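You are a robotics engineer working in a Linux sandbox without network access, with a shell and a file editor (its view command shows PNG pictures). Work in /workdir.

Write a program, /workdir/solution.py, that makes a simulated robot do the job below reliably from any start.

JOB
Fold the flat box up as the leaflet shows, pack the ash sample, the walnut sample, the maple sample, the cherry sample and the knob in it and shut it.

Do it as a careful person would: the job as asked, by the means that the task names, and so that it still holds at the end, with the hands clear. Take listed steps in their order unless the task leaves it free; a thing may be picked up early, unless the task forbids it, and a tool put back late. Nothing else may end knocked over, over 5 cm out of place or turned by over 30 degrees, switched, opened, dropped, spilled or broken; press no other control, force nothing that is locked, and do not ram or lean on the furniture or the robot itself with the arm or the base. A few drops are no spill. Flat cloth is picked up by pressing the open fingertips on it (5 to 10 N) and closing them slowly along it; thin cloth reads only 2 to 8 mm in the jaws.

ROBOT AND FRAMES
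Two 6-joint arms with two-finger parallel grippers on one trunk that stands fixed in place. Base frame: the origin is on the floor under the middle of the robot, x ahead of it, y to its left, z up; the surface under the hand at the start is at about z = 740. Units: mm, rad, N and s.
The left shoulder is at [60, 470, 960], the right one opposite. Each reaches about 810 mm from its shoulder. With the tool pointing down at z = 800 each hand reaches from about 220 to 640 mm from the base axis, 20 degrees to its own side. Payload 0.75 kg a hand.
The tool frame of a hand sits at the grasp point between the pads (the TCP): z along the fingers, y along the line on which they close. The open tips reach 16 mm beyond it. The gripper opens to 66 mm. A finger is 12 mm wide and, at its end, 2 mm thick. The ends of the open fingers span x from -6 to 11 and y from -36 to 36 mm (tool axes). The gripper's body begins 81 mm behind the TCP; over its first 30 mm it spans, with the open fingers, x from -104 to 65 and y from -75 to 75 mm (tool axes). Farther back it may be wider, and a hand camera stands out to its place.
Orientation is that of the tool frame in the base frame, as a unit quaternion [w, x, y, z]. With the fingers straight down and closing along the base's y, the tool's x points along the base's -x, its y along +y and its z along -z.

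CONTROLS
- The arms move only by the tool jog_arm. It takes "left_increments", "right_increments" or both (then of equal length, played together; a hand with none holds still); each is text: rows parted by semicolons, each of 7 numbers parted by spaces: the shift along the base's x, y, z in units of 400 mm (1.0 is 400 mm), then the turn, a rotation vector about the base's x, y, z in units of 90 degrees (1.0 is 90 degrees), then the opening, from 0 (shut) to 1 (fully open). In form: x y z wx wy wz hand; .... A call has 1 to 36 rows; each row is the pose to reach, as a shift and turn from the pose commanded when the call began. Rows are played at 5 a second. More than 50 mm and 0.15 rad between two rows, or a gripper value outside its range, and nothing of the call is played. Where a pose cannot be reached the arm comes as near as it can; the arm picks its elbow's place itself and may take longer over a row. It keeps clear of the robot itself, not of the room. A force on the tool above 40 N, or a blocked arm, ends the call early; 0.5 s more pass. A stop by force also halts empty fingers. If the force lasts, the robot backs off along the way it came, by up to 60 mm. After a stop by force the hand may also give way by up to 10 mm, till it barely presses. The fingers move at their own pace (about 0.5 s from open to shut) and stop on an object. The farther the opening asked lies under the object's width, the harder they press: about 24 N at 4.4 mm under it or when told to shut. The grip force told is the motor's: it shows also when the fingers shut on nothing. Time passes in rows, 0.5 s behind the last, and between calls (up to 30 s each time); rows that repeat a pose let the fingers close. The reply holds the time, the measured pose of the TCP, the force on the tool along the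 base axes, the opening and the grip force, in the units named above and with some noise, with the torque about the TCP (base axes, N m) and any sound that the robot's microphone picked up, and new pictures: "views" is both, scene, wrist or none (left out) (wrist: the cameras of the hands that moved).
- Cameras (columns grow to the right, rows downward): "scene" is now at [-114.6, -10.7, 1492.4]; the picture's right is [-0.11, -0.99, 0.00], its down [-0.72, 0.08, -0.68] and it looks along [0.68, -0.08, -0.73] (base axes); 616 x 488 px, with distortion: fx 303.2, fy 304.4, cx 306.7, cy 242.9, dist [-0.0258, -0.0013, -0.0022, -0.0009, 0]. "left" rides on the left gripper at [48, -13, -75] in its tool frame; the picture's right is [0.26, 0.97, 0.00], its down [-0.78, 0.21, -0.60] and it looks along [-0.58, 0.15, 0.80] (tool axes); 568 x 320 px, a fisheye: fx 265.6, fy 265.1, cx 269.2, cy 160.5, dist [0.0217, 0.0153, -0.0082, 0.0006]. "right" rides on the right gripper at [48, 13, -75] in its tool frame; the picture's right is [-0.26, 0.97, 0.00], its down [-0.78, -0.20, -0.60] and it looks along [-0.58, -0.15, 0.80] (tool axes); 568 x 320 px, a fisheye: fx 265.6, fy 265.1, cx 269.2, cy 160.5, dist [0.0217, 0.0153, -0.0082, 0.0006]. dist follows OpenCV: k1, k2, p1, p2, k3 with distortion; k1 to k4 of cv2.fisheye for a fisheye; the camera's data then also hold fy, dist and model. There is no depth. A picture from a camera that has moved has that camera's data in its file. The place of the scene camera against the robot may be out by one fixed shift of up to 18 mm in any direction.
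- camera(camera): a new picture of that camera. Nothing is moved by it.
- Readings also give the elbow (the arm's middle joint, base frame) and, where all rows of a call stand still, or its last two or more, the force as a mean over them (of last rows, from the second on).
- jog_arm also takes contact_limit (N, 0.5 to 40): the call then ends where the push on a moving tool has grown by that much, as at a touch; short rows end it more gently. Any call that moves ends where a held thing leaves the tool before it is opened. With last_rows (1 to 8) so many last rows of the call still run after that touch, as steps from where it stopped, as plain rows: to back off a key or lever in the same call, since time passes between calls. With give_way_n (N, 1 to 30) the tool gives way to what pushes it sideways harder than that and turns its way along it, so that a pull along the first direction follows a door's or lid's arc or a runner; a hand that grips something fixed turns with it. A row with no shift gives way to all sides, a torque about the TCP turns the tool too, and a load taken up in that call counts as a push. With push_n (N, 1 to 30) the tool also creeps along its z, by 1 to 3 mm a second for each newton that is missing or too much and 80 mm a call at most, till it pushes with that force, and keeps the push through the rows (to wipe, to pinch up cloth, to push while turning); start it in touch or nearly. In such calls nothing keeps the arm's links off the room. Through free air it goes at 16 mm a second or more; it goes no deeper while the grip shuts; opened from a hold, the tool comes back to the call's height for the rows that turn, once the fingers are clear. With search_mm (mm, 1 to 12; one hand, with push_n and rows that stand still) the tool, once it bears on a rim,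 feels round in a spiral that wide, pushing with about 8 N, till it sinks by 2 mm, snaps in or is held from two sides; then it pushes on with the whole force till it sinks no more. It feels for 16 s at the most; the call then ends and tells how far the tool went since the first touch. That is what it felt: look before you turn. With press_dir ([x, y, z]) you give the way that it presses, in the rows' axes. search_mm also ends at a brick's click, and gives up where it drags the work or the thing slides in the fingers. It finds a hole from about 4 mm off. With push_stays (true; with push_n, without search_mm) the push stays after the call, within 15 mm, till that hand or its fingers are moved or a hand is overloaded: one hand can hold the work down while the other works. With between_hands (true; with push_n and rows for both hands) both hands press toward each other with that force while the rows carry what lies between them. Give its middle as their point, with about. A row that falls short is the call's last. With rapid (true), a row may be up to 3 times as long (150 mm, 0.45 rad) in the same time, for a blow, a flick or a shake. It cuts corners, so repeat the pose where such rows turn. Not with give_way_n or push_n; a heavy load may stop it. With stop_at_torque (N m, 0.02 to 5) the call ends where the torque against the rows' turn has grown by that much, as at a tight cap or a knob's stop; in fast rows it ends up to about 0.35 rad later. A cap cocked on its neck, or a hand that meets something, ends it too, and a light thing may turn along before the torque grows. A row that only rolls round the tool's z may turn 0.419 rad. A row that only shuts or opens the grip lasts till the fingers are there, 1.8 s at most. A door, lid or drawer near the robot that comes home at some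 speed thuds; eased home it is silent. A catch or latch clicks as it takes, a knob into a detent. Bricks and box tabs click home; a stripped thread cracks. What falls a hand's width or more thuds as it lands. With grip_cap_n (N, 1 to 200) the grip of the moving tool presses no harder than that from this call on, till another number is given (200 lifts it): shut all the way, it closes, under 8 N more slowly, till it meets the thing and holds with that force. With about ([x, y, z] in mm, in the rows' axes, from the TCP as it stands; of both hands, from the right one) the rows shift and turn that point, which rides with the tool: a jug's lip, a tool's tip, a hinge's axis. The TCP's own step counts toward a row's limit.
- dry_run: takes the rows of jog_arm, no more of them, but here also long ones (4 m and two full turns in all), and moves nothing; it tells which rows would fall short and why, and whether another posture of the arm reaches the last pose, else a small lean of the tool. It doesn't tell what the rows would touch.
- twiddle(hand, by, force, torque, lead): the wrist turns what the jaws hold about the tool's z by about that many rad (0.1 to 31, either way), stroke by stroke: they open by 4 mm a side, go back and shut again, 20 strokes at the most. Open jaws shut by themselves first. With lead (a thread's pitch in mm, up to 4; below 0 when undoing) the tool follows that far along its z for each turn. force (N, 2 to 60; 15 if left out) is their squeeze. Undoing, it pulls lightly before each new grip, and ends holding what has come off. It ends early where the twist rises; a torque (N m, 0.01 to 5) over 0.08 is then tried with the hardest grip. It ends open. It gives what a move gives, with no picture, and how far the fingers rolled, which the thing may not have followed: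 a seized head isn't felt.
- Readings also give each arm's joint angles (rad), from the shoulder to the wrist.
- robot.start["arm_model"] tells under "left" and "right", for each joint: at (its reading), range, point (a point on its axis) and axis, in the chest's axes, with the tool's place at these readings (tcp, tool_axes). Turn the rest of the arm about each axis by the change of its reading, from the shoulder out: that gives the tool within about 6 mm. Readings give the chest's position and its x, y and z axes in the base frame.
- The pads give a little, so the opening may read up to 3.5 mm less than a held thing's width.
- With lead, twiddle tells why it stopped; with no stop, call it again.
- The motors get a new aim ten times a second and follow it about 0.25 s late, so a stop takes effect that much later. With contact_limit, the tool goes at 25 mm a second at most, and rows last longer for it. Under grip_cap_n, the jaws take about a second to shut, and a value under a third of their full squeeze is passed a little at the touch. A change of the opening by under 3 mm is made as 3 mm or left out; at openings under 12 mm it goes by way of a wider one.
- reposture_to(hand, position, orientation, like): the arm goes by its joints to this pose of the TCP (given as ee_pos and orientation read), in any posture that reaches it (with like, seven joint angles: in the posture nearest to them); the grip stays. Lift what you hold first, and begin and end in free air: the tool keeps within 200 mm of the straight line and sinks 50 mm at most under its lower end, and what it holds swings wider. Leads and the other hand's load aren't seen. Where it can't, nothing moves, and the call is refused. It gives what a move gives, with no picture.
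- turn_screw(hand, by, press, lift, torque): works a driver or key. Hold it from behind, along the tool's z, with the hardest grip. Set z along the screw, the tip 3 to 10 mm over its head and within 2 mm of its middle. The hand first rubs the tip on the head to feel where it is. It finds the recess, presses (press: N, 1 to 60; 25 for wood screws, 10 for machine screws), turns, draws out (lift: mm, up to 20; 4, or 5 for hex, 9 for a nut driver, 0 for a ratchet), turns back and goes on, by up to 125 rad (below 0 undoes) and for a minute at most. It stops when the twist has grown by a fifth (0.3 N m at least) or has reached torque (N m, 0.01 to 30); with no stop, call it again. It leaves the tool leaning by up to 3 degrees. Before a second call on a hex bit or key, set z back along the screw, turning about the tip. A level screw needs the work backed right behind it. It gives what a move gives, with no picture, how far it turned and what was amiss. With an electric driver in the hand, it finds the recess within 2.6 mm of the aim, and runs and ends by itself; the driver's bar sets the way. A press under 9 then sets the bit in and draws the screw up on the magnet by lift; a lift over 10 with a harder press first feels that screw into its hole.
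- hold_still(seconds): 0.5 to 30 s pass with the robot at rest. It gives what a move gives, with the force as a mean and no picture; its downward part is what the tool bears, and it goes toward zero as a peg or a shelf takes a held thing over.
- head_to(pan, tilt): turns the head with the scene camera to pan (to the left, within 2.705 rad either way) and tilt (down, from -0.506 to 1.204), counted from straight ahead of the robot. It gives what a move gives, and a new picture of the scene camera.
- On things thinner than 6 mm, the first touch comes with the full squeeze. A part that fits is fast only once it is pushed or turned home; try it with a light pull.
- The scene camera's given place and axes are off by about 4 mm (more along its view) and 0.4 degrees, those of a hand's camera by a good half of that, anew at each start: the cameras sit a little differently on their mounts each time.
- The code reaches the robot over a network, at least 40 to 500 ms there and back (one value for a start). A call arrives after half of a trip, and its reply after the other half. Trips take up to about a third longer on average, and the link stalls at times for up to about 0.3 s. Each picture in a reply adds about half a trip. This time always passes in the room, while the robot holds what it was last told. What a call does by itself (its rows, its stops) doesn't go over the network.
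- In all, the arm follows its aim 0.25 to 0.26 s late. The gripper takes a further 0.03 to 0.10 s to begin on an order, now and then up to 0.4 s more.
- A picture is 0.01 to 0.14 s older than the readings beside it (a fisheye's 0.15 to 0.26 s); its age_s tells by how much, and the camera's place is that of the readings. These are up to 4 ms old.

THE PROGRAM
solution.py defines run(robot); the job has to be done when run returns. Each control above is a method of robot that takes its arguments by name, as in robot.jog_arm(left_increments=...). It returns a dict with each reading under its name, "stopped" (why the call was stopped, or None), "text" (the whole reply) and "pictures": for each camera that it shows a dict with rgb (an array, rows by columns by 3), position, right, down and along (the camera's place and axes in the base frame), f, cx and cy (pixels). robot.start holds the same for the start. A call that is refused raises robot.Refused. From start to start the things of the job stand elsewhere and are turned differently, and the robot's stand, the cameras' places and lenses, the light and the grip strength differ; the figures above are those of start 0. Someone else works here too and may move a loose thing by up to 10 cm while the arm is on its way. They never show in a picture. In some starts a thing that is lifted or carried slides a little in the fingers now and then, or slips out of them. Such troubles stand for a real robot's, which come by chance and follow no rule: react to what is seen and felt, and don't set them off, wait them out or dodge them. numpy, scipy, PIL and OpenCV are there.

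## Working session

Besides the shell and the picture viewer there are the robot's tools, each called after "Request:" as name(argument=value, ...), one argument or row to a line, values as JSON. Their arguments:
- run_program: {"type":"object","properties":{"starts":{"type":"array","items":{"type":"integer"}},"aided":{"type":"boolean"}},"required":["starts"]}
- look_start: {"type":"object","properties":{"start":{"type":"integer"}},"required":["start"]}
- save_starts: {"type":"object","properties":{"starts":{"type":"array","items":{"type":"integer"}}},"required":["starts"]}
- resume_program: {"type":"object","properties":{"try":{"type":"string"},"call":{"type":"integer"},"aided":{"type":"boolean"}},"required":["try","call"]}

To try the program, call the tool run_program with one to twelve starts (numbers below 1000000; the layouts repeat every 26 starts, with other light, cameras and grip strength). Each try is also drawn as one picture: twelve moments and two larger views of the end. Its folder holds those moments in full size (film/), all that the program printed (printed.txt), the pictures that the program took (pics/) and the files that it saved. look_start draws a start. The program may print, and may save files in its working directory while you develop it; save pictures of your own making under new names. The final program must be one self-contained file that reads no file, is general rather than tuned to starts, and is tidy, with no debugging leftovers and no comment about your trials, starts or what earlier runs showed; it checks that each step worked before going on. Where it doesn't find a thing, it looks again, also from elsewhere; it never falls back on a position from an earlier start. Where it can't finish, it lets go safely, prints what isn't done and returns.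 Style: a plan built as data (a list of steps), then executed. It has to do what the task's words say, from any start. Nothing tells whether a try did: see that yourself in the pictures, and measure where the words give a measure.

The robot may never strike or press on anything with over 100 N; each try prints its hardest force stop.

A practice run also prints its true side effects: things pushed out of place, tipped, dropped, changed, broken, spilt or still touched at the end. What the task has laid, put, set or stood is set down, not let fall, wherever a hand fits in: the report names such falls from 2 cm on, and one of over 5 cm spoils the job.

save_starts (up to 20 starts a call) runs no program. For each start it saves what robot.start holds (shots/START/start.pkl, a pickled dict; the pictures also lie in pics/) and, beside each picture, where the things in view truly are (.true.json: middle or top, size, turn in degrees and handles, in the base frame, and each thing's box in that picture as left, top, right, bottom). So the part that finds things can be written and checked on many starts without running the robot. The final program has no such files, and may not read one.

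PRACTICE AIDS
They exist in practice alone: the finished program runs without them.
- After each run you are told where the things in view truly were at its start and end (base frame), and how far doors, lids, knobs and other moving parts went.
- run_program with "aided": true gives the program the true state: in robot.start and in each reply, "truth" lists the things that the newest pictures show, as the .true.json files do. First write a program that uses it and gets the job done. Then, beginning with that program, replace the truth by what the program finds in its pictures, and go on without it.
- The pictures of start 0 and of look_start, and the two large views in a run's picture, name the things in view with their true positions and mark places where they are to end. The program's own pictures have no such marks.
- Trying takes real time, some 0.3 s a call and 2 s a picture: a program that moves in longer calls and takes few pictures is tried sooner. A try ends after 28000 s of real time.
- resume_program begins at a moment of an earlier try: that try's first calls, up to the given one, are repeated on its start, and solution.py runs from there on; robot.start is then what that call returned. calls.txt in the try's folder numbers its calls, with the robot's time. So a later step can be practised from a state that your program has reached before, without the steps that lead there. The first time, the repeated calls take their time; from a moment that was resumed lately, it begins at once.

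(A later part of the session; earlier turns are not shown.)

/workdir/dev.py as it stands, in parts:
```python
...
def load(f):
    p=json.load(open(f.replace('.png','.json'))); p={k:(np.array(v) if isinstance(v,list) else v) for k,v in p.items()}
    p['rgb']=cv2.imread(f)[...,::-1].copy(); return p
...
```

Request:
run_program(
  starts=[300,301,302,303,304,305,306,307,308,309,310,311],
)

```text
start 300: the program ran to its end; ended at 1707 s after 756 calls; force stops 0; side effects: none; picture: runs/085_start300/film.png
truly, at the start (base frame, mm): flat box middle [443.0, -174.0, 741.0], turned 142.0 degrees; ash sample middle [380.0, 96.0, 749.0], turned -89.0 degrees; flat box inside top [442.0, -175.0, 743.0], turned 142.0 degrees; walnut sample middle [485.0, 74.0, 749.0], turned -91.0 degrees; maple sample middle [638.0, 95.0, 749.0], turned -98.0 degrees; cherry sample middle [457.0, 169.0, 749.0], turned -83.0 degrees; knob middle [580.0, 175.0, 754.0], turned -56.0 degrees; flat box right side middle [351.0, -102.0, 741.0], turned to 0.0 degrees (shut 90.0, open 0.0); flat box right back ear middle [279.0, -194.0, 741.0], turned to 0.0 degrees (shut 90.0, open 0.0); flat box right front ear middle [423.0, -9.0, 741.0], turned to -0.0 degrees (shut 90.0, open 0.0); flat box back wall middle [371.0, -266.0, 741.0], turned to -0.0 degrees (shut 90.0, open 0.0); flat box front wall middle [515.0, -82.0, 741.0], turned to -0.0 degrees (shut 90.0, open 0.0); flat box wall top middle [533.0, -59.0, 741.0], turned to -0.0 degrees (shut 90.0, open 0.0); flat box right lid wing middle [215.0, -291.0, 741.0], turned to 0.0 degrees (shut 90.0, open 0.0); flat box inner wall middle [551.0, -37.0, 741.0], turned to -0.0 degrees (shut 90.0, open 0.0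); flat box left side middle [535.0, -246.0, 741.0], turned to 0.0 degrees (shut 90.0, open 0.0)
truly, at the end (base frame, mm): flat box middle [421.0, 120.0, 741.0], turned 179.0 degrees; flat box inside top [421.0, 118.0, 743.0], turned 179.0 degrees; flat box wall top middle [423.0, 208.0, 793.0], turned to 86.5 degrees (shut 90.0, open 0.0); flat box lid flap middle [423.0, 200.0, 774.0], turned to 87.9 degrees (shut 90.0, open 0.0); flat box inner wall middle [423.0, 205.0, 768.0], turned to 92.7 degrees (shut 90.0, open 0.0); flat box right lid wing middle [335.0, 118.0, 774.0], turned to 91.2 degrees (shut 90.0, open 0.0); flat box right side middle [330.0, 121.0, 767.0], turned to 89.3 degrees (shut 90.0, open 0.0); flat box lid middle [421.0, 113.0, 794.0], turned to 91.7 degrees (shut 90.0, open 0.0); flat box left side middle [513.0, 119.0, 767.0], turned to 89.3 degrees (shut 90.0, open 0.0); flat box right back ear middle [357.0, 32.0, 767.0], turned to 89.4 degrees (shut 90.0, open 0.0); flat box back wall middle [420.0, 27.0, 767.0], turned to 87.5 degrees (shut 90.0, open 0.0)
truly, parts that move: flat box right side turns from 90 (shut) to 0 (open) degrees: 0 at the start, 0 to 157.8 on the way, 89.3 at the end; flat box right back ear turns from 90 (shut) to 0 (open) degrees: 0 at the start, -66.6 to 170.2 on the way, 89.4 at the end; flat box right front ear turns from 90 (shut) to 0 (open) degrees: -0 at the start, -66.7 to 157.5 on the way, 89.6 at the end; flat box back wall turns from 90 (shut) to 0 (open) degrees: -0 at the start, -0 to 90.5 on the way, 87.5 at the end; flat box front wall turns from 90 (shut) to 0 (open) degrees: -0 at the start, -0 to 90.5 on the way, 89.5 at the end; flat box wall top turns from 90 (shut) to 0 (open) degrees: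 -0 at the start, -0 to 97.2 on the way, 86.5 at the end; flat box right lid wing turns from 90 (shut) to 0 (open) degrees: 0 at the start, 0 to 171.2 on the way, 91.2 at the end; flat box inner wall turns from 90 (shut) to 0 (open) degrees: -0 at the start, -0 to 109.3 on the way, 92.7 at the end
fold the near wing: the finger does not get to the edge of the card
The box is folded, packed and shut.

start 301: the program ran to its end; ended at 1277 s after 696 calls; force stops 0; side effects: none; picture: runs/085_start301/film.png
truly, at the start (base frame, mm): flat box middle [449.0, -235.0, 741.0], turned -162.0 degrees; ash sample middle [305.0, 69.0, 749.0], turned -88.0 degrees; flat box inside top [450.0, -237.0, 743.0], turned -162.0 degrees; walnut sample middle [470.0, 56.0, 749.0], turned -101.0 degrees; maple sample middle [572.0, -7.0, 749.0], turned -88.0 degrees; cherry sample middle [440.0, 164.0, 749.0], turned -62.0 degrees; knob middle [541.0, 160.0, 754.0], turned -76.0 degrees; flat box right side middle [337.0, -270.0, 741.0], turned to 0.0 degrees (shut 90.0, open 0.0); flat box right front ear middle [302.0, -158.0, 741.0], turned to -0.0 degrees (shut 90.0, open 0.0); flat box front wall middle [414.0, -123.0, 741.0], turned to -0.0 degrees (shut 90.0, open 0.0); flat box wall top middle [405.0, -96.0, 741.0], turned to -0.0 degrees (shut 90.0, open 0.0); flat box right back ear middle [373.0, -382.0, 741.0], turned to 0.0 degrees (shut 90.0, open 0.0); flat box inner wall middle [397.0, -69.0, 741.0], turned to -0.0 degrees (shut 90.0, open 0.0); flat box back wall middle [484.0, -347.0, 741.0], turned to -0.0 degrees (shut 90.0, open 0.0); flat box left side middle [561.0, -200.0, 741.0], turned to 0.0 degrees (shut 90.0, open 0.0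); flat box left front ear middle [525.0, -88.0, 741.0], turned to -0.0 degrees (shut 90.0, open 0.0)
truly, at the end (base frame, mm): flat box middle [423.0, 131.0, 741.0], turned -178.0 degrees; flat box inside top [423.0, 129.0, 743.0], turned -178.0 degrees; flat box wall top middle [420.0, 219.0, 793.0], turned to 87.6 degrees (shut 90.0, open 0.0); flat box front wall middle [420.0, 223.0, 767.0], turned to 89.4 degrees (shut 90.0, open 0.0); flat box inner wall middle [420.0, 215.0, 768.0], turned to 91.6 degrees (shut 90.0, open 0.0); flat box lid flap middle [421.0, 211.0, 770.0], turned to 87.4 degrees (shut 90.0, open 0.0); flat box right side middle [331.0, 128.0, 767.0], turned to 89.3 degrees (shut 90.0, open 0.0); flat box right lid wing middle [337.0, 125.0, 772.0], turned to 92.6 degrees (shut 90.0, open 0.0); flat box lid middle [423.0, 124.0, 792.0], turned to 92.4 degrees (shut 90.0, open 0.0); flat box left side middle [515.0, 133.0, 767.0], turned to 89.3 degrees (shut 90.0, open 0.0); flat box right back ear middle [362.0, 41.0, 767.0], turned to 90.2 degrees (shut 90.0, open 0.0); flat box back wall middle [426.0, 38.0, 767.0], turned to 88.1 degrees (shut 90.0, open 0.0)
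truly, parts that move: flat box right side turns from 90 (shut) to 0 (open) degrees: 0 at the start, 0 to 156.1 on the way, 89.3 at the end; flat box right front ear turns from 90 (shut) to 0 (open) degrees: -0 at the start, -61.5 to 156.8 on the way, 89.8 at the end; flat box front wall turns from 90 (shut) to 0 (open) degrees: -0 at the start, -0 to 90.6 on the way, 89.4 at the end; flat box wall top turns from 90 (shut) to 0 (open) degrees: -0 at the start, -0 to 98.1 on the way, 87.6 at the end; flat box right back ear turns from 90 (shut) to 0 (open) degrees: 0 at the start, -61.5 to 172 on the way, 90.2 at the end; flat box inner wall turns from 90 (shut) to 0 (open) degrees: -0 at the start, -1.2 to 109.3 on the way, 91.6 at the end; flat box back wall turns from 90 (shut) to 0 (open) degrees: -0 at the start, -0.1 to 90.6 on the way, 88.1 at the end; flat box left side turns from 90 (shut) to 0 (open) degrees: 0 at the start, 0 to 160 on the way, 89.3 at the end
The box is folded, packed and shut.

start 302: the program ran to its end; ended at 1200 s after 688 calls; force stops 0; side effects: none; picture: runs/085_start302/film.png
truly, at the start (base frame, mm): flat box middle [390.0, -216.0, 741.0], turned 168.0 degrees; ash sample middle [326.0, 105.0, 749.0], turned -74.0 degrees; flat box inside top [390.0, -218.0, 743.0], turned 168.0 degrees; walnut sample middle [449.0, 56.0, 749.0], turned -105.0 degrees; maple sample middle [565.0, 71.0, 749.0], turned -78.0 degrees; cherry sample middle [420.0, 154.0, 749.0], turned -79.0 degrees; knob middle [573.0, 163.0, 754.0], turned -77.0 degrees; flat box right side middle [275.0, -192.0, 741.0], turned to 0.0 degrees (shut 90.0, open 0.0); flat box front wall middle [414.0, -101.0, 741.0], turned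 to -0.0 degrees (shut 90.0, open 0.0); flat box back wall middle [366.0, -331.0, 741.0], turned to -0.0 degrees (shut 90.0, open 0.0); flat box right front ear middle [299.0, -77.0, 741.0], turned to -0.0 degrees (shut 90.0, open 0.0); flat box wall top middle [419.0, -73.0, 741.0], turned to -0.0 degrees (shut 90.0, open 0.0); flat box left side middle [505.0, -240.0, 741.0], turned to 0.0 degrees (shut 90.0, open 0.0); flat box right back ear middle [252.0, -307.0, 741.0], turned to 0.0 degrees (shut 90.0, open 0.0); flat box inner wall middle [425.0, -45.0, 741.0], turned to -0.0 degrees (shut 90.0, open 0.0); flat box left front ear middle [528.0, -125.0, 741.0], turned to -0.0 degrees (shut 90.0, open 0.0)
truly, at the end (base frame, mm): flat box middle [418.0, 129.0, 741.0], turned 179.0 degrees; flat box inside top [418.0, 127.0, 743.0], turned 179.0 degrees; flat box wall top middle [420.0, 218.0, 793.0], turned to 87.8 degrees (shut 90.0, open 0.0); flat box lid flap middle [419.0, 209.0, 772.0], turned to 87.5 degrees (shut 90.0, open 0.0); flat box inner wall middle [419.0, 214.0, 768.0], turned to 91.4 degrees (shut 90.0, open 0.0); flat box right lid wing middle [330.0, 127.0, 773.0], turned to 87.8 degrees (shut 90.0, open 0.0); flat box right side middle [326.0, 130.0, 767.0], turned to 89.2 degrees (shut 90.0, open 0.0); flat box lid middle [418.0, 122.0, 793.0], turned to 92.2 degrees (shut 90.0, open 0.0); flat box left side middle [510.0, 128.0, 767.0], turned to 89.8 degrees (shut 90.0, open 0.0); flat box right back ear middle [354.0, 42.0, 767.0], turned to 89.6 degrees (shut 90.0, open 0.0); flat box back wall middle [417.0, 36.0, 767.0], turned to 87.6 degrees (shut 90.0, open 0.0); leaflet middle [742.0, -239.0, 873.0], turned -97.0 degrees
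truly, parts that move: flat box right side turns from 90 (shut) to 0 (open) degrees: 0 at the start, 0 to 157.5 on the way, 89.2 at the end; flat box front wall turns from 90 (shut) to 0 (open) degrees: -0 at the start, -0 to 90.6 on the way, 89.4 at the end; flat box back wall turns from 90 (shut) to 0 (open) degrees: -0 at the start, -0.2 to 90.5 on the way, 87.6 at the end; flat box right front ear turns from 90 (shut) to 0 (open) degrees: -0 at the start, -66.1 to 156.3 on the way, 89.6 at the end; flat box wall top turns from 90 (shut) to 0 (open) degrees: -0 at the start, -0 to 97.6 on the way, 87.8 at the end; flat box left side turns from 90 (shut) to 0 (open) degrees: 0 at the start, 0 to 160.4 on the way, 89.8 at the end; flat box right back ear turns from 90 (shut) to 0 (open) degrees: 0 at the start, -66.1 to 172 on the way, 89.6 at the end; flat box inner wall turns from 90 (shut) to 0 (open) degrees: -0 at the start, -0 to 109.4 on the way, 91.4 at the end
clear a place to fold: the left hand cannot reach [565.  72. 748.]
The box is folded, packed and shut.

start 303: the program ran to its end; ended at 1420 s after 753 calls; force stops 0; side effects: none; picture: runs/085_start303/film.png
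truly, at the start (base frame, mm): flat box middle [347.0, -177.0, 741.0], turned -178.0 degrees; ash sample middle [325.0, 96.0, 749.0], turned -80.0 degrees; flat box inside top [347.0, -179.0, 743.0], turned -178.0 degrees; walnut sample middle [454.0, 72.0, 749.0], turned -92.0 degrees; maple sample middle [580.0, -14.0, 749.0], turned -92.0 degrees; cherry sample middle [439.0, 155.0, 749.0], turned -114.0 degrees; knob middle [561.0, 77.0, 754.0], turned -72.0 degrees; flat box front wall middle [344.0, -60.0, 741.0], turned to -0.0 degrees (shut 90.0, open 0.0); flat box inner wall middle [342.0, -2.0, 741.0], turned to -0.0 degrees (shut 90.0, open 0.0); flat box wall top middle [343.0, -31.0, 741.0], turned to -0.0 degrees (shut 90.0, open 0.0); flat box right side middle [230.0, -180.0, 741.0], turned to -0.0 degrees (shut 90.0, open 0.0); flat box right front ear middle [227.0, -63.0, 741.0], turned to -0.0 degrees (shut 90.0, open 0.0); flat box left side middle [464.0, -173.0, 741.0], turned to 0.0 degrees (shut 90.0, open 0.0); flat box left front ear middle [460.0, -56.0, 741.0], turned to -0.0 degrees (shut 90.0, open 0.0); flat box back wall middle [351.0, -294.0, 741.0], turned to -0.0 degrees (shut 90.0, open 0.0); flat box right back ear middle [234.0, -297.0, 741.0], turned to 0.0 degrees (shut 90.0, open 0.0)
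truly, at the end (base frame, mm): flat box middle [420.0, 129.0, 741.0], turned -178.0 degrees; flat box inside top [420.0, 128.0, 743.0], turned -178.0 degrees; flat box wall top middle [417.0, 218.0, 793.0], turned to 89.5 degrees (shut 90.0, open 0.0); flat box front wall middle [417.0, 221.0, 767.0], turned to 89.4 degrees (shut 90.0, open 0.0); flat box inner wall middle [417.0, 214.0, 767.0], turned to 89.7 degrees (shut 90.0, open 0.0); flat box lid flap middle [417.0, 210.0, 770.0], turned to 87.0 degrees (shut 90.0, open 0.0); flat box right lid wing middle [334.0, 123.0, 772.0], turned to 93.8 degrees (shut 90.0, open 0.0); flat box right side middle [328.0, 127.0, 767.0], turned to 89.3 degrees (shut 90.0, open 0.0); flat box lid middle [420.0, 122.0, 792.0], turned to 92.7 degrees (shut 90.0, open 0.0); flat box left side middle [511.0, 132.0, 767.0], turned to 89.3 degrees (shut 90.0, open 0.0); flat box right back ear middle [359.0, 39.0, 767.0], turned to 89.7 degrees (shut 90.0, open 0.0); flat box back wall middle [423.0, 37.0, 767.0], turned to 87.7 degrees (shut 90.0, open 0.0)
truly, parts that move: flat box front wall turns from 90 (shut) to 0 (open) degrees: -0 at the start, -0 to 90.6 on the way, 89.4 at the end; flat box inner wall turns from 90 (shut) to 0 (open) degrees: -0 at the start, -0 to 109.9 on the way, 89.7 at the end; flat box wall top turns from 90 (shut) to 0 (open) degrees: -0 at the start, -0 to 97.5 on the way, 89.5 at the end; flat box right side turns from 90 (shut) to 0 (open) degrees: -0 at the start, -0 to 158.8 on the way, 89.3 at the end; flat box right front ear turns from 90 (shut) to 0 (open) degrees: -0 at the start, -71.2 to 157.8 on the way, 89.6 at the end; flat box left side turns from 90 (shut) to 0 (open) degrees: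 0 at the start, 0 to 159.7 on the way, 89.3 at the end; flat box left front ear turns from 90 (shut) to 0 (open) degrees: -0 at the start, -73.3 to 162.1 on the way, 89.6 at the end; flat box back wall turns from 90 (shut) to 0 (open) degrees: -0 at the start, -0.5 to 90.5 on the way, 87.7 at the end
calibrate the arms: the blank is not to be seen
The box is folded, packed and shut.

start 304: the program ran to its end; ended at 1216 s after 702 calls; force stops 0; side effects: none; picture: runs/085_start304/film.png
truly, at the start (base frame, mm): flat box middle [453.0, -186.0, 741.0], turned 146.0 degrees; ash sample middle [361.0, 76.0, 749.0], turned -79.0 degrees; flat box inside top [453.0, -188.0, 743.0], turned 146.0 degrees; walnut sample middle [504.0, 67.0, 749.0], turned -102.0 degrees; maple sample middle [622.0, 73.0, 749.0], turned -79.0 degrees; cherry sample middle [453.0, 178.0, 749.0], turned -112.0 degrees; knob middle [600.0, 180.0, 754.0], turned -113.0 degrees; flat box right side middle [357.0, -120.0, 741.0], turned to 0.0 degrees (shut 90.0, open 0.0); flat box right front ear middle [423.0, -23.0, 741.0], turned to -0.0 degrees (shut 90.0, open 0.0); flat box right back ear middle [291.0, -217.0, 741.0], turned to 0.0 degrees (shut 90.0, open 0.0); flat box front wall middle [519.0, -89.0, 741.0], turned to -0.0 degrees (shut 90.0, open 0.0); flat box back wall middle [388.0, -283.0, 741.0], turned to -0.0 degrees (shut 90.0, open 0.0); flat box wall top middle [536.0, -66.0, 741.0], turned to -0.0 degrees (shut 90.0, open 0.0); flat box inner wall middle [552.0, -42.0, 741.0], turned to -0.0 degrees (shut 90.0, open 0.0); flat box left side middle [550.0, -252.0, 741.0], turned to 0.0 degrees (shut 90.0, open 0.0); flat box left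 front ear middle [616.0, -155.0, 741.0], turned to -0.0 degrees (shut 90.0, open 0.0)
truly, at the end (base frame, mm): flat box middle [416.0, 128.0, 741.0], turned 179.0 degrees; flat box wall top middle [418.0, 216.0, 793.0], turned to 88.7 degrees (shut 90.0, open 0.0); flat box front wall middle [418.0, 220.0, 767.0], turned to 89.4 degrees (shut 90.0, open 0.0); flat box lid flap middle [418.0, 208.0, 771.0], turned to 87.6 degrees (shut 90.0, open 0.0); flat box inner wall middle [418.0, 212.0, 768.0], turned to 90.5 degrees (shut 90.0, open 0.0); flat box right lid wing middle [328.0, 126.0, 772.0], turned to 87.9 degrees (shut 90.0, open 0.0); flat box right side middle [324.0, 130.0, 767.0], turned to 89.2 degrees (shut 90.0, open 0.0); flat box lid middle [416.0, 121.0, 792.0], turned to 92.1 degrees (shut 90.0, open 0.0); flat box left side middle [508.0, 126.0, 767.0], turned to 89.8 degrees (shut 90.0, open 0.0); flat box right back ear middle [351.0, 41.0, 767.0], turned to 90.0 degrees (shut 90.0, open 0.0); flat box back wall middle [414.0, 35.0, 767.0], turned to 87.9 degrees (shut 90.0, open 0.0)
truly, parts that move: flat box right side turns from 90 (shut) to 0 (open) degrees: 0 at the start, 0 to 157.1 on the way, 89.2 at the end; flat box right front ear turns from 90 (shut) to 0 (open) degrees: -0 at the start, -64.9 to 157.5 on the way, 89.6 at the end; flat box right back ear turns from 90 (shut) to 0 (open) degrees: 0 at the start, -64.9 to 172 on the way, 90 at the end; flat box front wall turns from 90 (shut) to 0 (open) degrees: -0 at the start, -0 to 90.9 on the way, 89.4 at the end; flat box back wall turns from 90 (shut) to 0 (open) degrees: -0 at the start, -0.2 to 90.5 on the way, 87.9 at the end; flat box wall top turns from 90 (shut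) to 0 (open) degrees: -0 at the start, -0 to 97.5 on the way, 88.7 at the end; flat box inner wall turns from 90 (shut) to 0 (open) degrees: -0 at the start, -0 to 109.3 on the way, 90.5 at the end; flat box left side turns from 90 (shut) to 0 (open) degrees: 0 at the start, 0 to 159.8 on the way, 89.8 at the end
The box is folded, packed and shut.

start 305: the program ran to its end; ended at 1373 s after 741 calls; force stops 0; side effects: none; picture: runs/085_start305/film.png
truly, at the start (base frame, mm): flat box middle [498.0, -255.0, 741.0], turned -156.0 degrees; ash sample middle [307.0, -45.0, 749.0], turned -91.0 degrees; flat box inside top [498.0, -256.0, 743.0], turned -156.0 degrees; walnut sample middle [453.0, 14.0, 749.0], turned -62.0 degrees; maple sample middle [571.0, 34.0, 749.0], turned -51.0 degrees; cherry sample middle [319.0, 51.0, 749.0], turned -97.0 degrees; knob middle [577.0, 155.0, 754.0], turned -91.0 degrees; flat box right front ear middle [343.0, -195.0, 741.0], turned to -0.0 degrees (shut 90.0, open 0.0); flat box front wall middle [450.0, -148.0, 741.0], turned to -0.0 degrees (shut 90.0, open 0.0); flat box wall top middle [438.0, -121.0, 741.0], turned to -0.0 degrees (shut 90.0, open 0.0); flat box right side middle [391.0, -302.0, 741.0], turned to 0.0 degrees (shut 90.0, open 0.0); flat box inner wall middle [426.0, -95.0, 741.0], turned to -0.0 degrees (shut 90.0, open 0.0); flat box left front ear middle [557.0, -100.0, 741.0], turned to -0.0 degrees (shut 90.0, open 0.0); flat box right back ear middle [438.0, -409.0, 741.0], turned to 0.0 degrees (shut 90.0, open 0.0); flat box left side middle [605.0, -207.0, 741.0], turned to 0.0 degrees (shut 90.0, open 0.0); flat box back wall middle [545.0, -362.0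, 741.0], turned to -0.0 degrees (shut 90.0, open 0.0)
truly, at the end (base frame, mm): flat box middle [433.0, 121.0, 741.0], turned 178.0 degrees; flat box inside top [433.0, 119.0, 743.0], turned 178.0 degrees; flat box wall top middle [436.0, 209.0, 793.0], turned to 89.2 degrees (shut 90.0, open 0.0); flat box front wall middle [436.0, 212.0, 767.0], turned to 89.4 degrees (shut 90.0, open 0.0); flat box lid flap middle [435.0, 201.0, 775.0], turned to 88.0 degrees (shut 90.0, open 0.0); flat box inner wall middle [435.0, 205.0, 767.0], turned to 90.0 degrees (shut 90.0, open 0.0); flat box right lid wing middle [345.0, 120.0, 774.0], turned to 88.5 degrees (shut 90.0, open 0.0); flat box right side middle [341.0, 123.0, 767.0], turned to 89.5 degrees (shut 90.0, open 0.0); flat box lid middle [433.0, 113.0, 794.0], turned to 91.5 degrees (shut 90.0, open 0.0); flat box left side middle [525.0, 118.0, 767.0], turned to 89.7 degrees (shut 90.0, open 0.0); flat box right back ear middle [367.0, 34.0, 767.0], turned to 89.4 degrees (shut 90.0, open 0.0); flat box back wall middle [430.0, 28.0, 767.0], turned to 87.4 degrees (shut 90.0, open 0.0)
truly, parts that move: flat box right front ear turns from 90 (shut) to 0 (open) degrees: -0 at the start, -70.6 to 159.1 on the way, 89.6 at the end; flat box front wall turns from 90 (shut) to 0 (open) degrees: -0 at the start, -0 to 90.7 on the way, 89.4 at the end; flat box wall top turns from 90 (shut) to 0 (open) degrees: -0 at the start, -0 to 96.4 on the way, 89.2 at the end; flat box right side turns from 90 (shut) to 0 (open) degrees: 0 at the start, 0 to 158.7 on the way, 89.5 at the end; flat box inner wall turns from 90 (shut) to 0 (open) degrees: -0 at the start, -0 to 109.7 on the way, 90 at the end; flat box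 left front ear turns from 90 (shut) to 0 (open) degrees: -0 at the start, -75.6 to 161.4 on the way, 89.6 at the end; flat box right back ear turns from 90 (shut) to 0 (open) degrees: 0 at the start, -70.5 to 172 on the way, 89.4 at the end; flat box left side turns from 90 (shut) to 0 (open) degrees: 0 at the start, 0 to 160.2 on the way, 89.7 at the end
The box is folded, packed and shut.

start 306: the program ran to its end; ended at 1218 s after 693 calls; force stops 0; side effects: none; picture: runs/085_start306/film.png
truly, at the start (base frame, mm): flat box middle [396.0, -220.0, 741.0], turned 143.0 degrees; ash sample middle [339.0, 47.0, 749.0], turned -113.0 degrees; flat box inside top [395.0, -221.0, 743.0], turned 143.0 degrees; walnut sample middle [509.0, 77.0, 749.0], turned -88.0 degrees; maple sample middle [607.0, 37.0, 749.0], turned -67.0 degrees; cherry sample middle [418.0, 181.0, 749.0], turned -59.0 degrees; knob middle [570.0, 158.0, 754.0], turned -72.0 degrees; flat box right side middle [303.0, -148.0, 741.0], turned to 0.0 degrees (shut 90.0, open 0.0); flat box right front ear middle [375.0, -55.0, 741.0], turned to -0.0 degrees (shut 90.0, open 0.0); flat box right back ear middle [232.0, -241.0, 741.0], turned to 0.0 degrees (shut 90.0, open 0.0); flat box front wall middle [467.0, -126.0, 741.0], turned to -0.0 degrees (shut 90.0, open 0.0); flat box inner wall middle [502.0, -81.0, 741.0], turned to -0.0 degrees (shut 90.0, open 0.0); flat box wall top middle [485.0, -104.0, 741.0], turned to -0.0 degrees (shut 90.0, open 0.0); flat box back wall middle [325.0, -313.0, 741.0], turned to -0.0 degrees (shut 90.0, open 0.0); flat box right lid wing middle [170.0, -339.0, 741.0], turned to 0.0 degrees (shut 90.0, open 0.0);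 flat box left side middle [489.0, -291.0, 741.0], turned to 0.0 degrees (shut 90.0, open 0.0)
truly, at the end (base frame, mm): flat box middle [409.0, 135.0, 741.0], turned -180.0 degrees; flat box wall top middle [409.0, 224.0, 793.0], turned to 87.9 degrees (shut 90.0, open 0.0); flat box front wall middle [409.0, 227.0, 767.0], turned to 89.4 degrees (shut 90.0, open 0.0); flat box inner wall middle [409.0, 220.0, 768.0], turned to 91.3 degrees (shut 90.0, open 0.0); flat box lid flap middle [409.0, 215.0, 771.0], turned to 87.1 degrees (shut 90.0, open 0.0); flat box right lid wing middle [323.0, 131.0, 772.0], turned to 93.3 degrees (shut 90.0, open 0.0); flat box right side middle [317.0, 135.0, 767.0], turned to 89.5 degrees (shut 90.0, open 0.0); flat box lid middle [409.0, 128.0, 792.0], turned to 92.6 degrees (shut 90.0, open 0.0); flat box left side middle [500.0, 135.0, 767.0], turned to 89.9 degrees (shut 90.0, open 0.0); flat box back wall middle [409.0, 42.0, 767.0], turned to 87.5 degrees (shut 90.0, open 0.0); leaflet middle [721.0, -346.0, 873.0], turned -96.0 degrees
truly, parts that move: flat box right side turns from 90 (shut) to 0 (open) degrees: 0 at the start, 0 to 158.6 on the way, 89.5 at the end; flat box right front ear turns from 90 (shut) to 0 (open) degrees: -0 at the start, -70.1 to 157.8 on the way, 89.6 at the end; flat box right back ear turns from 90 (shut) to 0 (open) degrees: 0 at the start, -70.1 to 172 on the way, 90.1 at the end; flat box front wall turns from 90 (shut) to 0 (open) degrees: -0 at the start, -0 to 90.6 on the way, 89.4 at the end; flat box inner wall turns from 90 (shut) to 0 (open) degrees: -0 at the start, -0 to 109.4 on the way, 91.3 at the end; flat box wall top turns from 90 (shut) to 0 (open) degrees: -0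 at the start, -0 to 97.2 on the way, 87.9 at the end; flat box back wall turns from 90 (shut) to 0 (open) degrees: -0 at the start, -0.1 to 90.5 on the way, 87.5 at the end; flat box right lid wing turns from 90 (shut) to 0 (open) degrees: 0 at the start, 0 to 172 on the way, 93.3 at the end
The box is folded, packed and shut.

start 307: the program ran to its end; ended at 1272 s after 687 calls; force stops 0; side effects: none; picture: runs/085_start307/film.png
truly, at the start (base frame, mm): flat box middle [432.0, -214.0, 741.0], turned -179.0 degrees; ash sample middle [331.0, 35.0, 749.0], turned -56.0 degrees; flat box inside top [432.0, -216.0, 743.0], turned -179.0 degrees; walnut sample middle [426.0, 51.0, 749.0], turned -94.0 degrees; maple sample middle [598.0, 55.0, 749.0], turned -74.0 degrees; cherry sample middle [415.0, 126.0, 749.0], turned -91.0 degrees; knob middle [515.0, 127.0, 754.0], turned -86.0 degrees; flat box right side middle [314.0, -216.0, 741.0], turned to 0.0 degrees (shut 90.0, open 0.0); flat box right front ear middle [313.0, -98.0, 741.0], turned to -0.0 degrees (shut 90.0, open 0.0); flat box front wall middle [430.0, -97.0, 741.0], turned to -0.0 degrees (shut 90.0, open 0.0); flat box wall top middle [430.0, -68.0, 741.0], turned to -0.0 degrees (shut 90.0, open 0.0); flat box right back ear middle [316.0, -333.0, 741.0], turned to 0.0 degrees (shut 90.0, open 0.0); flat box back wall middle [433.0, -332.0, 741.0], turned to -0.0 degrees (shut 90.0, open 0.0); flat box inner wall middle [430.0, -40.0, 741.0], turned to -0.0 degrees (shut 90.0, open 0.0); flat box left side middle [549.0, -213.0, 741.0], turned to 0.0 degrees (shut 90.0, open 0.0); flat box left front ear middle [547.0, -96.0, 741.0], turned to -0.0 degrees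 (shut 90.0, open 0.0)
truly, at the end (base frame, mm): flat box middle [419.0, 126.0, 741.0], turned 180.0 degrees; flat box inside top [419.0, 124.0, 743.0], turned 180.0 degrees; flat box wall top middle [420.0, 214.0, 793.0], turned to 88.6 degrees (shut 90.0, open 0.0); flat box front wall middle [420.0, 217.0, 767.0], turned to 89.4 degrees (shut 90.0, open 0.0); flat box inner wall middle [420.0, 210.0, 768.0], turned to 90.6 degrees (shut 90.0, open 0.0); flat box lid flap middle [420.0, 206.0, 770.0], turned to 87.1 degrees (shut 90.0, open 0.0); flat box right side middle [327.0, 126.0, 767.0], turned to 89.7 degrees (shut 90.0, open 0.0); flat box right lid wing middle [333.0, 122.0, 772.0], turned to 92.7 degrees (shut 90.0, open 0.0); flat box lid middle [419.0, 119.0, 792.0], turned to 92.7 degrees (shut 90.0, open 0.0); flat box left side middle [511.0, 125.0, 767.0], turned to 89.3 degrees (shut 90.0, open 0.0); flat box right back ear middle [356.0, 37.0, 767.0], turned to 89.5 degrees (shut 90.0, open 0.0); flat box back wall middle [419.0, 33.0, 767.0], turned to 87.9 degrees (shut 90.0, open 0.0)
truly, parts that move: flat box right side turns from 90 (shut) to 0 (open) degrees: 0 at the start, 0 to 158.4 on the way, 89.7 at the end; flat box right front ear turns from 90 (shut) to 0 (open) degrees: -0 at the start, -69.6 to 156.9 on the way, 89.6 at the end; flat box front wall turns from 90 (shut) to 0 (open) degrees: -0 at the start, -0 to 90.6 on the way, 89.4 at the end; flat box wall top turns from 90 (shut) to 0 (open) degrees: -0 at the start, -0 to 97.6 on the way, 88.6 at the end; flat box right back ear turns from 90 (shut) to 0 (open) degrees: 0 at the start, -69.5 to 172 on the way, 89.5 at the end; flat box back wall turns from 90 (shut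) to 0 (open) degrees: -0 at the start, -0 to 90.6 on the way, 87.9 at the end; flat box inner wall turns from 90 (shut) to 0 (open) degrees: -0 at the start, -0 to 109.4 on the way, 90.6 at the end; flat box left side turns from 90 (shut) to 0 (open) degrees: 0 at the start, 0 to 160.3 on the way, 89.3 at the end
The box is folded, packed and shut.

start 308: the program ran to its end; ended at 1172 s after 647 calls; force stops 0; side effects: none; picture: runs/085_start308/film.png
truly, at the start (base frame, mm): flat box middle [382.0, -186.0, 741.0], turned 171.0 degrees; ash sample middle [349.0, 65.0, 749.0], turned -86.0 degrees; flat box inside top [381.0, -187.0, 743.0], turned 171.0 degrees; walnut sample middle [451.0, 63.0, 749.0], turned -117.0 degrees; maple sample middle [578.0, 46.0, 749.0], turned -114.0 degrees; cherry sample middle [382.0, 179.0, 749.0], turned -82.0 degrees; knob middle [551.0, 164.0, 754.0], turned -116.0 degrees; flat box front wall middle [399.0, -70.0, 741.0], turned to -0.0 degrees (shut 90.0, open 0.0); flat box right front ear middle [284.0, -52.0, 741.0], turned to -0.0 degrees (shut 90.0, open 0.0); flat box wall top middle [404.0, -41.0, 741.0], turned to -0.0 degrees (shut 90.0, open 0.0); flat box right side middle [266.0, -168.0, 741.0], turned to 0.0 degrees (shut 90.0, open 0.0); flat box inner wall middle [408.0, -13.0, 741.0], turned to -0.0 degrees (shut 90.0, open 0.0); flat box left front ear middle [515.0, -87.0, 741.0], turned to -0.0 degrees (shut 90.0, open 0.0); flat box left side middle [498.0, -203.0, 741.0], turned to 0.0 degrees (shut 90.0, open 0.0); flat box back wall middle [364.0, -302.0, 741.0], turned to -0.0 degrees (shut 90.0, open 0.0); flat box right back ear middle [248.0, -283.0, 741.0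], turned to 0.0 degrees (shut 90.0, open 0.0)
truly, at the end (base frame, mm): flat box middle [415.0, 121.0, 741.0], turned 180.0 degrees; flat box inside top [415.0, 120.0, 743.0], turned 180.0 degrees; flat box wall top middle [415.0, 210.0, 793.0], turned to 88.2 degrees (shut 90.0, open 0.0); flat box front wall middle [415.0, 213.0, 767.0], turned to 89.4 degrees (shut 90.0, open 0.0); flat box inner wall middle [415.0, 206.0, 768.0], turned to 91.0 degrees (shut 90.0, open 0.0); flat box lid flap middle [415.0, 202.0, 766.0], turned to 86.4 degrees (shut 90.0, open 0.0); flat box right side middle [323.0, 122.0, 767.0], turned to 89.5 degrees (shut 90.0, open 0.0); flat box right lid wing middle [327.0, 118.0, 770.0], turned to 88.3 degrees (shut 90.0, open 0.0); flat box lid middle [415.0, 115.0, 790.0], turned to 93.5 degrees (shut 90.0, open 0.0); flat box left lid wing middle [502.0, 117.0, 770.0], turned to 90.1 degrees (shut 90.0, open 0.0); flat box left side middle [506.0, 121.0, 767.0], turned to 89.5 degrees (shut 90.0, open 0.0); flat box right back ear middle [351.0, 34.0, 767.0], turned to 90.4 degrees (shut 90.0, open 0.0); flat box back wall middle [414.0, 29.0, 767.0], turned to 88.2 degrees (shut 90.0, open 0.0); leaflet middle [739.0, -265.0, 873.0], turned -85.0 degrees
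truly, parts that move: flat box front wall turns from 90 (shut) to 0 (open) degrees: -0 at the start, -0 to 91 on the way, 89.4 at the end; flat box right front ear turns from 90 (shut) to 0 (open) degrees: -0 at the start, -63.5 to 157.7 on the way, 89.6 at the end; flat box wall top turns from 90 (shut) to 0 (open) degrees: -0 at the start, -0 to 98.8 on the way, 88.2 at the end; flat box right side turns from 90 (shut) to 0 (open) degrees: 0 at the start, 0 to 156.8 on the way, 89.5 at the end; flat box inner wall turns from 90 (shut) to 0 (open) degrees: -0 at the start, -0 to 109.1 on the way, 91 at the end; flat box left front ear turns from 90 (shut) to 0 (open) degrees: -0 at the start, -75.8 to 159.8 on the way, 89.6 at the end; flat box left side turns from 90 (shut) to 0 (open) degrees: 0 at the start, 0 to 160.3 on the way, 89.5 at the end; flat box back wall turns from 90 (shut) to 0 (open) degrees: -0 at the start, -0.3 to 90.5 on the way, 88.2 at the end
The box is folded, packed and shut.

start 309: the program ran to its end; ended at 1384 s after 747 calls; force stops 0; side effects: none; picture: runs/085_start309/film.png
truly, at the start (base frame, mm): flat box middle [478.0, -187.0, 741.0], turned 160.0 degrees; ash sample middle [406.0, 60.0, 749.0], turned -59.0 degrees; flat box inside top [477.0, -189.0, 743.0], turned 160.0 degrees; walnut sample middle [510.0, 64.0, 749.0], turned -117.0 degrees; maple sample middle [611.0, 61.0, 749.0], turned -87.0 degrees; cherry sample middle [461.0, 177.0, 749.0], turned -69.0 degrees; knob middle [568.0, 146.0, 754.0], turned -109.0 degrees; flat box right side middle [368.0, -147.0, 741.0], turned to 0.0 degrees (shut 90.0, open 0.0); flat box right front ear middle [408.0, -37.0, 741.0], turned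 to -0.0 degrees (shut 90.0, open 0.0); flat box right back ear middle [328.0, -257.0, 741.0], turned to 0.0 degrees (shut 90.0, open 0.0); flat box front wall middle [518.0, -77.0, 741.0], turned to -0.0 degrees (shut 90.0, open 0.0); flat box back wall middle [438.0, -297.0, 741.0], turned to -0.0 degrees (shut 90.0, open 0.0); flat box inner wall middle [538.0, -23.0, 741.0], turned to -0.0 degrees (shut 90.0, open 0.0); flat box wall top middle [528.0, -50.0, 741.0], turned to -0.0 degrees (shut 90.0, open 0.0); flat box right lid wing middle [298.0, -369.0, 741.0], turned to 0.0 degrees (shut 90.0, open 0.0); flat box left side middle [588.0, -227.0, 741.0], turned to 0.0 degrees (shut 90.0, open 0.0)
truly, at the end (base frame, mm): flat box middle [411.0, 124.0, 741.0], turned -178.0 degrees; flat box inside top [411.0, 123.0, 743.0], turned -178.0 degrees; flat box wall top middle [409.0, 213.0, 793.0], turned to 88.5 degrees (shut 90.0, open 0.0); flat box front wall middle [408.0, 216.0, 767.0], turned to 89.4 degrees (shut 90.0, open 0.0); flat box lid flap middle [409.0, 205.0, 774.0], turned to 87.9 degrees (shut 90.0, open 0.0); flat box inner wall middle [409.0, 209.0, 768.0], turned to 90.7 degrees (shut 90.0, open 0.0); flat box right lid wing middle [325.0, 118.0, 774.0], turned to 92.6 degrees (shut 90.0, open 0.0); flat box right side middle [319.0, 122.0, 767.0], turned to 89.4 degrees (shut 90.0, open 0.0); flat box lid middle [411.0, 117.0, 794.0], turned to 91.7 degrees (shut 90.0, open 0.0); flat box left side middle [503.0, 127.0, 767.0], turned to 90.1 degrees (shut 90.0, open 0.0); flat box right back ear middle [351.0, 34.0, 767.0], turned to 89.4 degrees (shut 90.0, open 0.0); flat box back wall middle [414.0, 32.0, 767.0], turned to 87.5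 degrees (shut 90.0, open 0.0)
truly, parts that move: flat box right side turns from 90 (shut) to 0 (open) degrees: 0 at the start, 0 to 157.7 on the way, 89.4 at the end; flat box right front ear turns from 90 (shut) to 0 (open) degrees: -0 at the start, -66.7 to 159.3 on the way, 89.6 at the end; flat box right back ear turns from 90 (shut) to 0 (open) degrees: 0 at the start, -66.7 to 172 on the way, 89.4 at the end; flat box front wall turns from 90 (shut) to 0 (open) degrees: -0 at the start, -0 to 90.6 on the way, 89.4 at the end; flat box back wall turns from 90 (shut) to 0 (open) degrees: -0 at the start, -0.1 to 90.5 on the way, 87.5 at the end; flat box inner wall turns from 90 (shut) to 0 (open) degrees: -0 at the start, -0 to 109.5 on the way, 90.7 at the end; flat box wall top turns from 90 (shut) to 0 (open) degrees: -0 at the start, -0 to 97.3 on the way, 88.5 at the end; flat box right lid wing turns from 90 (shut) to 0 (open) degrees: 0 at the start, 0 to 172 on the way, 92.6 at the end
The box is folded, packed and shut.

start 310: the program ran to its end; ended at 1265 s after 676 calls; force stops 0; side effects: none; picture: runs/085_start310/film.png
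truly, at the start (base frame, mm): flat box middle [488.0, -236.0, 741.0], turned -177.0 degrees; ash sample middle [342.0, 50.0, 749.0], turned -97.0 degrees; flat box inside top [488.0, -237.0, 743.0], turned -177.0 degrees; walnut sample middle [476.0, 36.0, 749.0], turned -89.0 degrees; maple sample middle [596.0, 90.0, 749.0], turned -92.0 degrees; cherry sample middle [390.0, 139.0, 749.0], turned -105.0 degrees; knob middle [559.0, 10.0, 754.0], turned -127.0 degrees; flat box right front ear middle [366.0, -123.0, 741.0], turned to -0.0 degrees (shut 90.0, open 0.0); flat box right side middle [371.0, -241.0, 741.0], turned to 0.0 degrees (shut 90.0, open 0.0); flat box wall top middle [481.0, -90.0, 741.0], turned to -0.0 degrees (shut 90.0, open 0.0); flat box front wall middle [482.0, -118.0, 741.0], turned to -0.0 degrees (shut 90.0, open 0.0); flat box inner wall middle [480.0, -61.0, 741.0], turned to -0.0 degrees (shut 90.0, open 0.0); flat box right back ear middle [376.0, -357.0, 741.0], turned to 0.0 degrees (shut 90.0, open 0.0)
truly, at the end (base frame, mm): flat box middle [421.0, 133.0, 741.0], turned -178.0 degrees; flat box wall top middle [418.0, 221.0, 793.0], turned to 88.4 degrees (shut 90.0, open 0.0); flat box front wall middle [418.0, 225.0, 767.0], turned to 89.4 degrees (shut 90.0, open 0.0); flat box inner wall middle [419.0, 218.0, 768.0], turned to 90.8 degrees (shut 90.0, open 0.0); flat box lid flap middle [419.0, 214.0, 771.0], turned to 88.1 degrees (shut 90.0, open 0.0); flat box right lid wing middle [333.0, 128.0, 772.0], turned to 87.9 degrees (shut 90.0, open 0.0); flat box right side middle [329.0, 131.0, 767.0], turned to 89.3 degrees (shut 90.0, open 0.0); flat box lid middle [421.0, 127.0, 792.0], turned to 91.8 degrees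 (shut 90.0, open 0.0); flat box left side middle [513.0, 135.0, 767.0], turned to 89.3 degrees (shut 90.0, open 0.0); flat box right back ear middle [360.0, 43.0, 767.0], turned to 90.0 degrees (shut 90.0, open 0.0); flat box back wall middle [423.0, 41.0, 767.0], turned to 88.4 degrees (shut 90.0, open 0.0); leaflet middle [763.0, -225.0, 873.0], turned -85.0 degrees
truly, parts that move: flat box right front ear turns from 90 (shut) to 0 (open) degrees: -0 at the start, -68.5 to 155.6 on the way, 89.6 at the end; flat box right side turns from 90 (shut) to 0 (open) degrees: 0 at the start, 0 to 158 on the way, 89.3 at the end; flat box wall top turns from 90 (shut) to 0 (open) degrees: -0 at the start, -0 to 97.3 on the way, 88.4 at the end; flat box front wall turns from 90 (shut) to 0 (open) degrees: -0 at the start, -0 to 90.6 on the way, 89.4 at the end; flat box inner wall turns from 90 (shut) to 0 (open) degrees: -0 at the start, -0 to 109.7 on the way, 90.8 at the end; flat box right back ear turns from 90 (shut) to 0 (open) degrees: 0 at the start, -68.5 to 172 on the way, 90 at the end; flat box right lid wing turns from 90 (shut) to 0 (open) degrees: 0 at the start, 0 to 167.2 on the way, 87.9 at the end; flat box back wall turns from 90 (shut) to 0 (open) degrees: -0 at the start, -0.1 to 90.5 on the way, 88.4 at the end
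The box is folded, packed and shut.

start 311: the program ran to its end; ended at 1199 s after 678 calls; force stops 0; side effects: none; picture: runs/085_start311/film.png
truly, at the start (base frame, mm): flat box middle [415.0, -182.0, 741.0], turned 180.0 degrees; ash sample middle [324.0, 85.0, 749.0], turned -94.0 degrees; flat box inside top [415.0, -184.0, 743.0], turned 180.0 degrees; walnut sample middle [437.0, 77.0, 749.0], turned -89.0 degrees; maple sample middle [585.0, 81.0, 749.0], turned -94.0 degrees; cherry sample middle [436.0, 165.0, 749.0], turned -87.0 degrees; knob middle [512.0, 120.0, 754.0], turned -71.0 degrees; flat box back wall middle [415.0, -299.0, 741.0], turned to -0.0 degrees (shut 90.0, open 0.0); flat box left side middle [532.0, -182.0, 741.0], turned to 0.0 degrees (shut 90.0, open 0.0); flat box left back ear middle [532.0, -299.0, 741.0], turned to 0.0 degrees (shut 90.0, open 0.0); flat box right side middle [298.0, -182.0, 741.0], turned to 0.0 degrees (shut 90.0, open 0.0); flat box right back ear middle [298.0, -299.0, 741.0], turned to 0.0 degrees (shut 90.0, open 0.0); flat box front wall middle [415.0, -65.0, 741.0], turned to -0.0 degrees (shut 90.0, open 0.0); flat box lid middle [415.0, -411.0, 741.0], turned to 0.0 degrees (shut 90.0, open 0.0); flat box wall top middle [415.0, -36.0, 741.0], turned to -0.0 degrees (shut 90.0, open 0.0); flat box left front ear middle [532.0, -65.0, 741.0], turned to -0.0 degrees (shut 90.0, open 0.0)
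truly, at the end (base frame, mm): flat box middle [412.0, 128.0, 741.0], turned -179.0 degrees; flat box inside top [412.0, 126.0, 743.0], turned -179.0 degrees; flat box wall top middle [411.0, 217.0, 793.0], turned to 89.4 degrees (shut 90.0, open 0.0); flat box lid flap middle [411.0, 208.0, 771.0], turned to 87.0 degrees (shut 90.0, open 0.0); flat box inner wall middle [411.0, 213.0, 767.0], turned to 89.8 degrees (shut 90.0, open 0.0); flat box right lid wing middle [325.0, 123.0, 772.0], turned to 88.3 degrees (shut 90.0, open 0.0); flat box right side middle [321.0, 127.0, 767.0], turned to 89.3 degrees (shut 90.0, open 0.0); flat box lid middle [412.0, 121.0, 792.0], turned to 92.6 degrees (shut 90.0, open 0.0); flat box left side middle [504.0, 130.0, 767.0], turned to 89.6 degrees (shut 90.0, open 0.0); flat box right back ear middle [350.0, 39.0, 767.0], turned to 89.5 degrees (shut 90.0, open 0.0); flat box back wall middle [414.0, 35.0, 767.0], turned to 87.5 degrees (shut 90.0, open 0.0); leaflet middle [764.0, -246.0, 873.0], turned -106.0 degrees
truly, parts that move: flat box back wall turns from 90 (shut) to 0 (open) degrees: -0 at the start, -0.3 to 90.5 on the way, 87.5 at the end; flat box left side turns from 90 (shut) to 0 (open) degrees: 0 at the start, 0 to 160.2 on the way, 89.6 at the end; flat box left back ear turns from 90 (shut) to 0 (open) degrees: 0 at the start, -75.1 to 172 on the way, 90.6 at the end; flat box right side turns from 90 (shut) to 0 (open) degrees: 0 at the start, 0 to 158.8 on the way, 89.3 at the end; flat box right back ear turns from 90 (shut) to 0 (open) degrees: 0 at the start, -71 to 172 on the way, 89.5 at the end; flat box front wall turns from 90 (shut) to 0 (open) degrees: -0 at the start, -0 to 90.6 on the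 way, 89.5 at the end; flat box lid turns from 90 (shut) to 0 (open) degrees: 0 at the start, 0 to 92.6 on the way, 92.6 at the end; flat box wall top turns from 90 (shut) to 0 (open) degrees: -0 at the start, -0 to 97.9 on the way, 89.4 at the end
The box is folded, packed and shut.
```

```bash
cd /workdir; ls runs/085_start300/film | head -20; ls runs/085_start300/pics | grep scene.*png | tail -14 | tr '\n' ' '; awk 'length>110 {print FILENAME": "FNR": "$0}' solution.py
```

```text
00_0s.png
01_627s.png
02_881s.png
03_1096s.png
04_1273s.png
05_1357s.png
06_1420s.png
07_1498s.png
08_1614s.png
09_1664s.png
10_1705s.png
11_1707s.png
736_scene.png 737_scene.png 754_scene.png 755_scene.png 756_scene.png 757_scene.png 758_scene.png 760_scene.png 766_scene.png 776_scene.png 790_scene.png 791_scene.png 792_scene.png 793_scene.png solution.py: 1455:         return leaning(outward, -along, np.interp(angle, [50, 90], lean), np.interp(angle, [90, 130], toe), roll)
```

```bash
cd /workdir && cat > endm.py <<'E'
import sys,glob,json,numpy as np,cv2
rows=[]
for r in sorted(glob.glob(f'runs/{sys.argv[1]}_*')):
    P=sorted(glob.glob(r+'/pics/*_scene.png'),key=lambda p:int(p.split('/')[-1].split('_')[0]))
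    t=[]
    for p in (P[int(sys.argv[2])],P[-1]):
        j=json.load(open(p[:-3]+'json'));im=cv2.imread(p)
        d=np.array([420,135,770])-j['position'];z=d@j['along']
        c=int(d@j['right']/z*j['f']+j['cx']);w=int(d@j['down']/z*j['f']+j['cy'])
        a=cv2.resize(im[w-55:w+55,c-85:c+65],None,fx=2,fy=2,interpolation=cv2.INTER_CUBIC)
        cv2.putText(a,r.split('start')[1],(4,16),0,0.55,(0,0,255),2);t.append(a)
    rows.append(np.hstack(t))
cv2.imwrite('/tmp/end.png',np.vstack([np.hstack(rows[k:k+3]) for k in range(0,12,3)]))
E
python3 endm.py 085 -10
```

```text
(no output)
```

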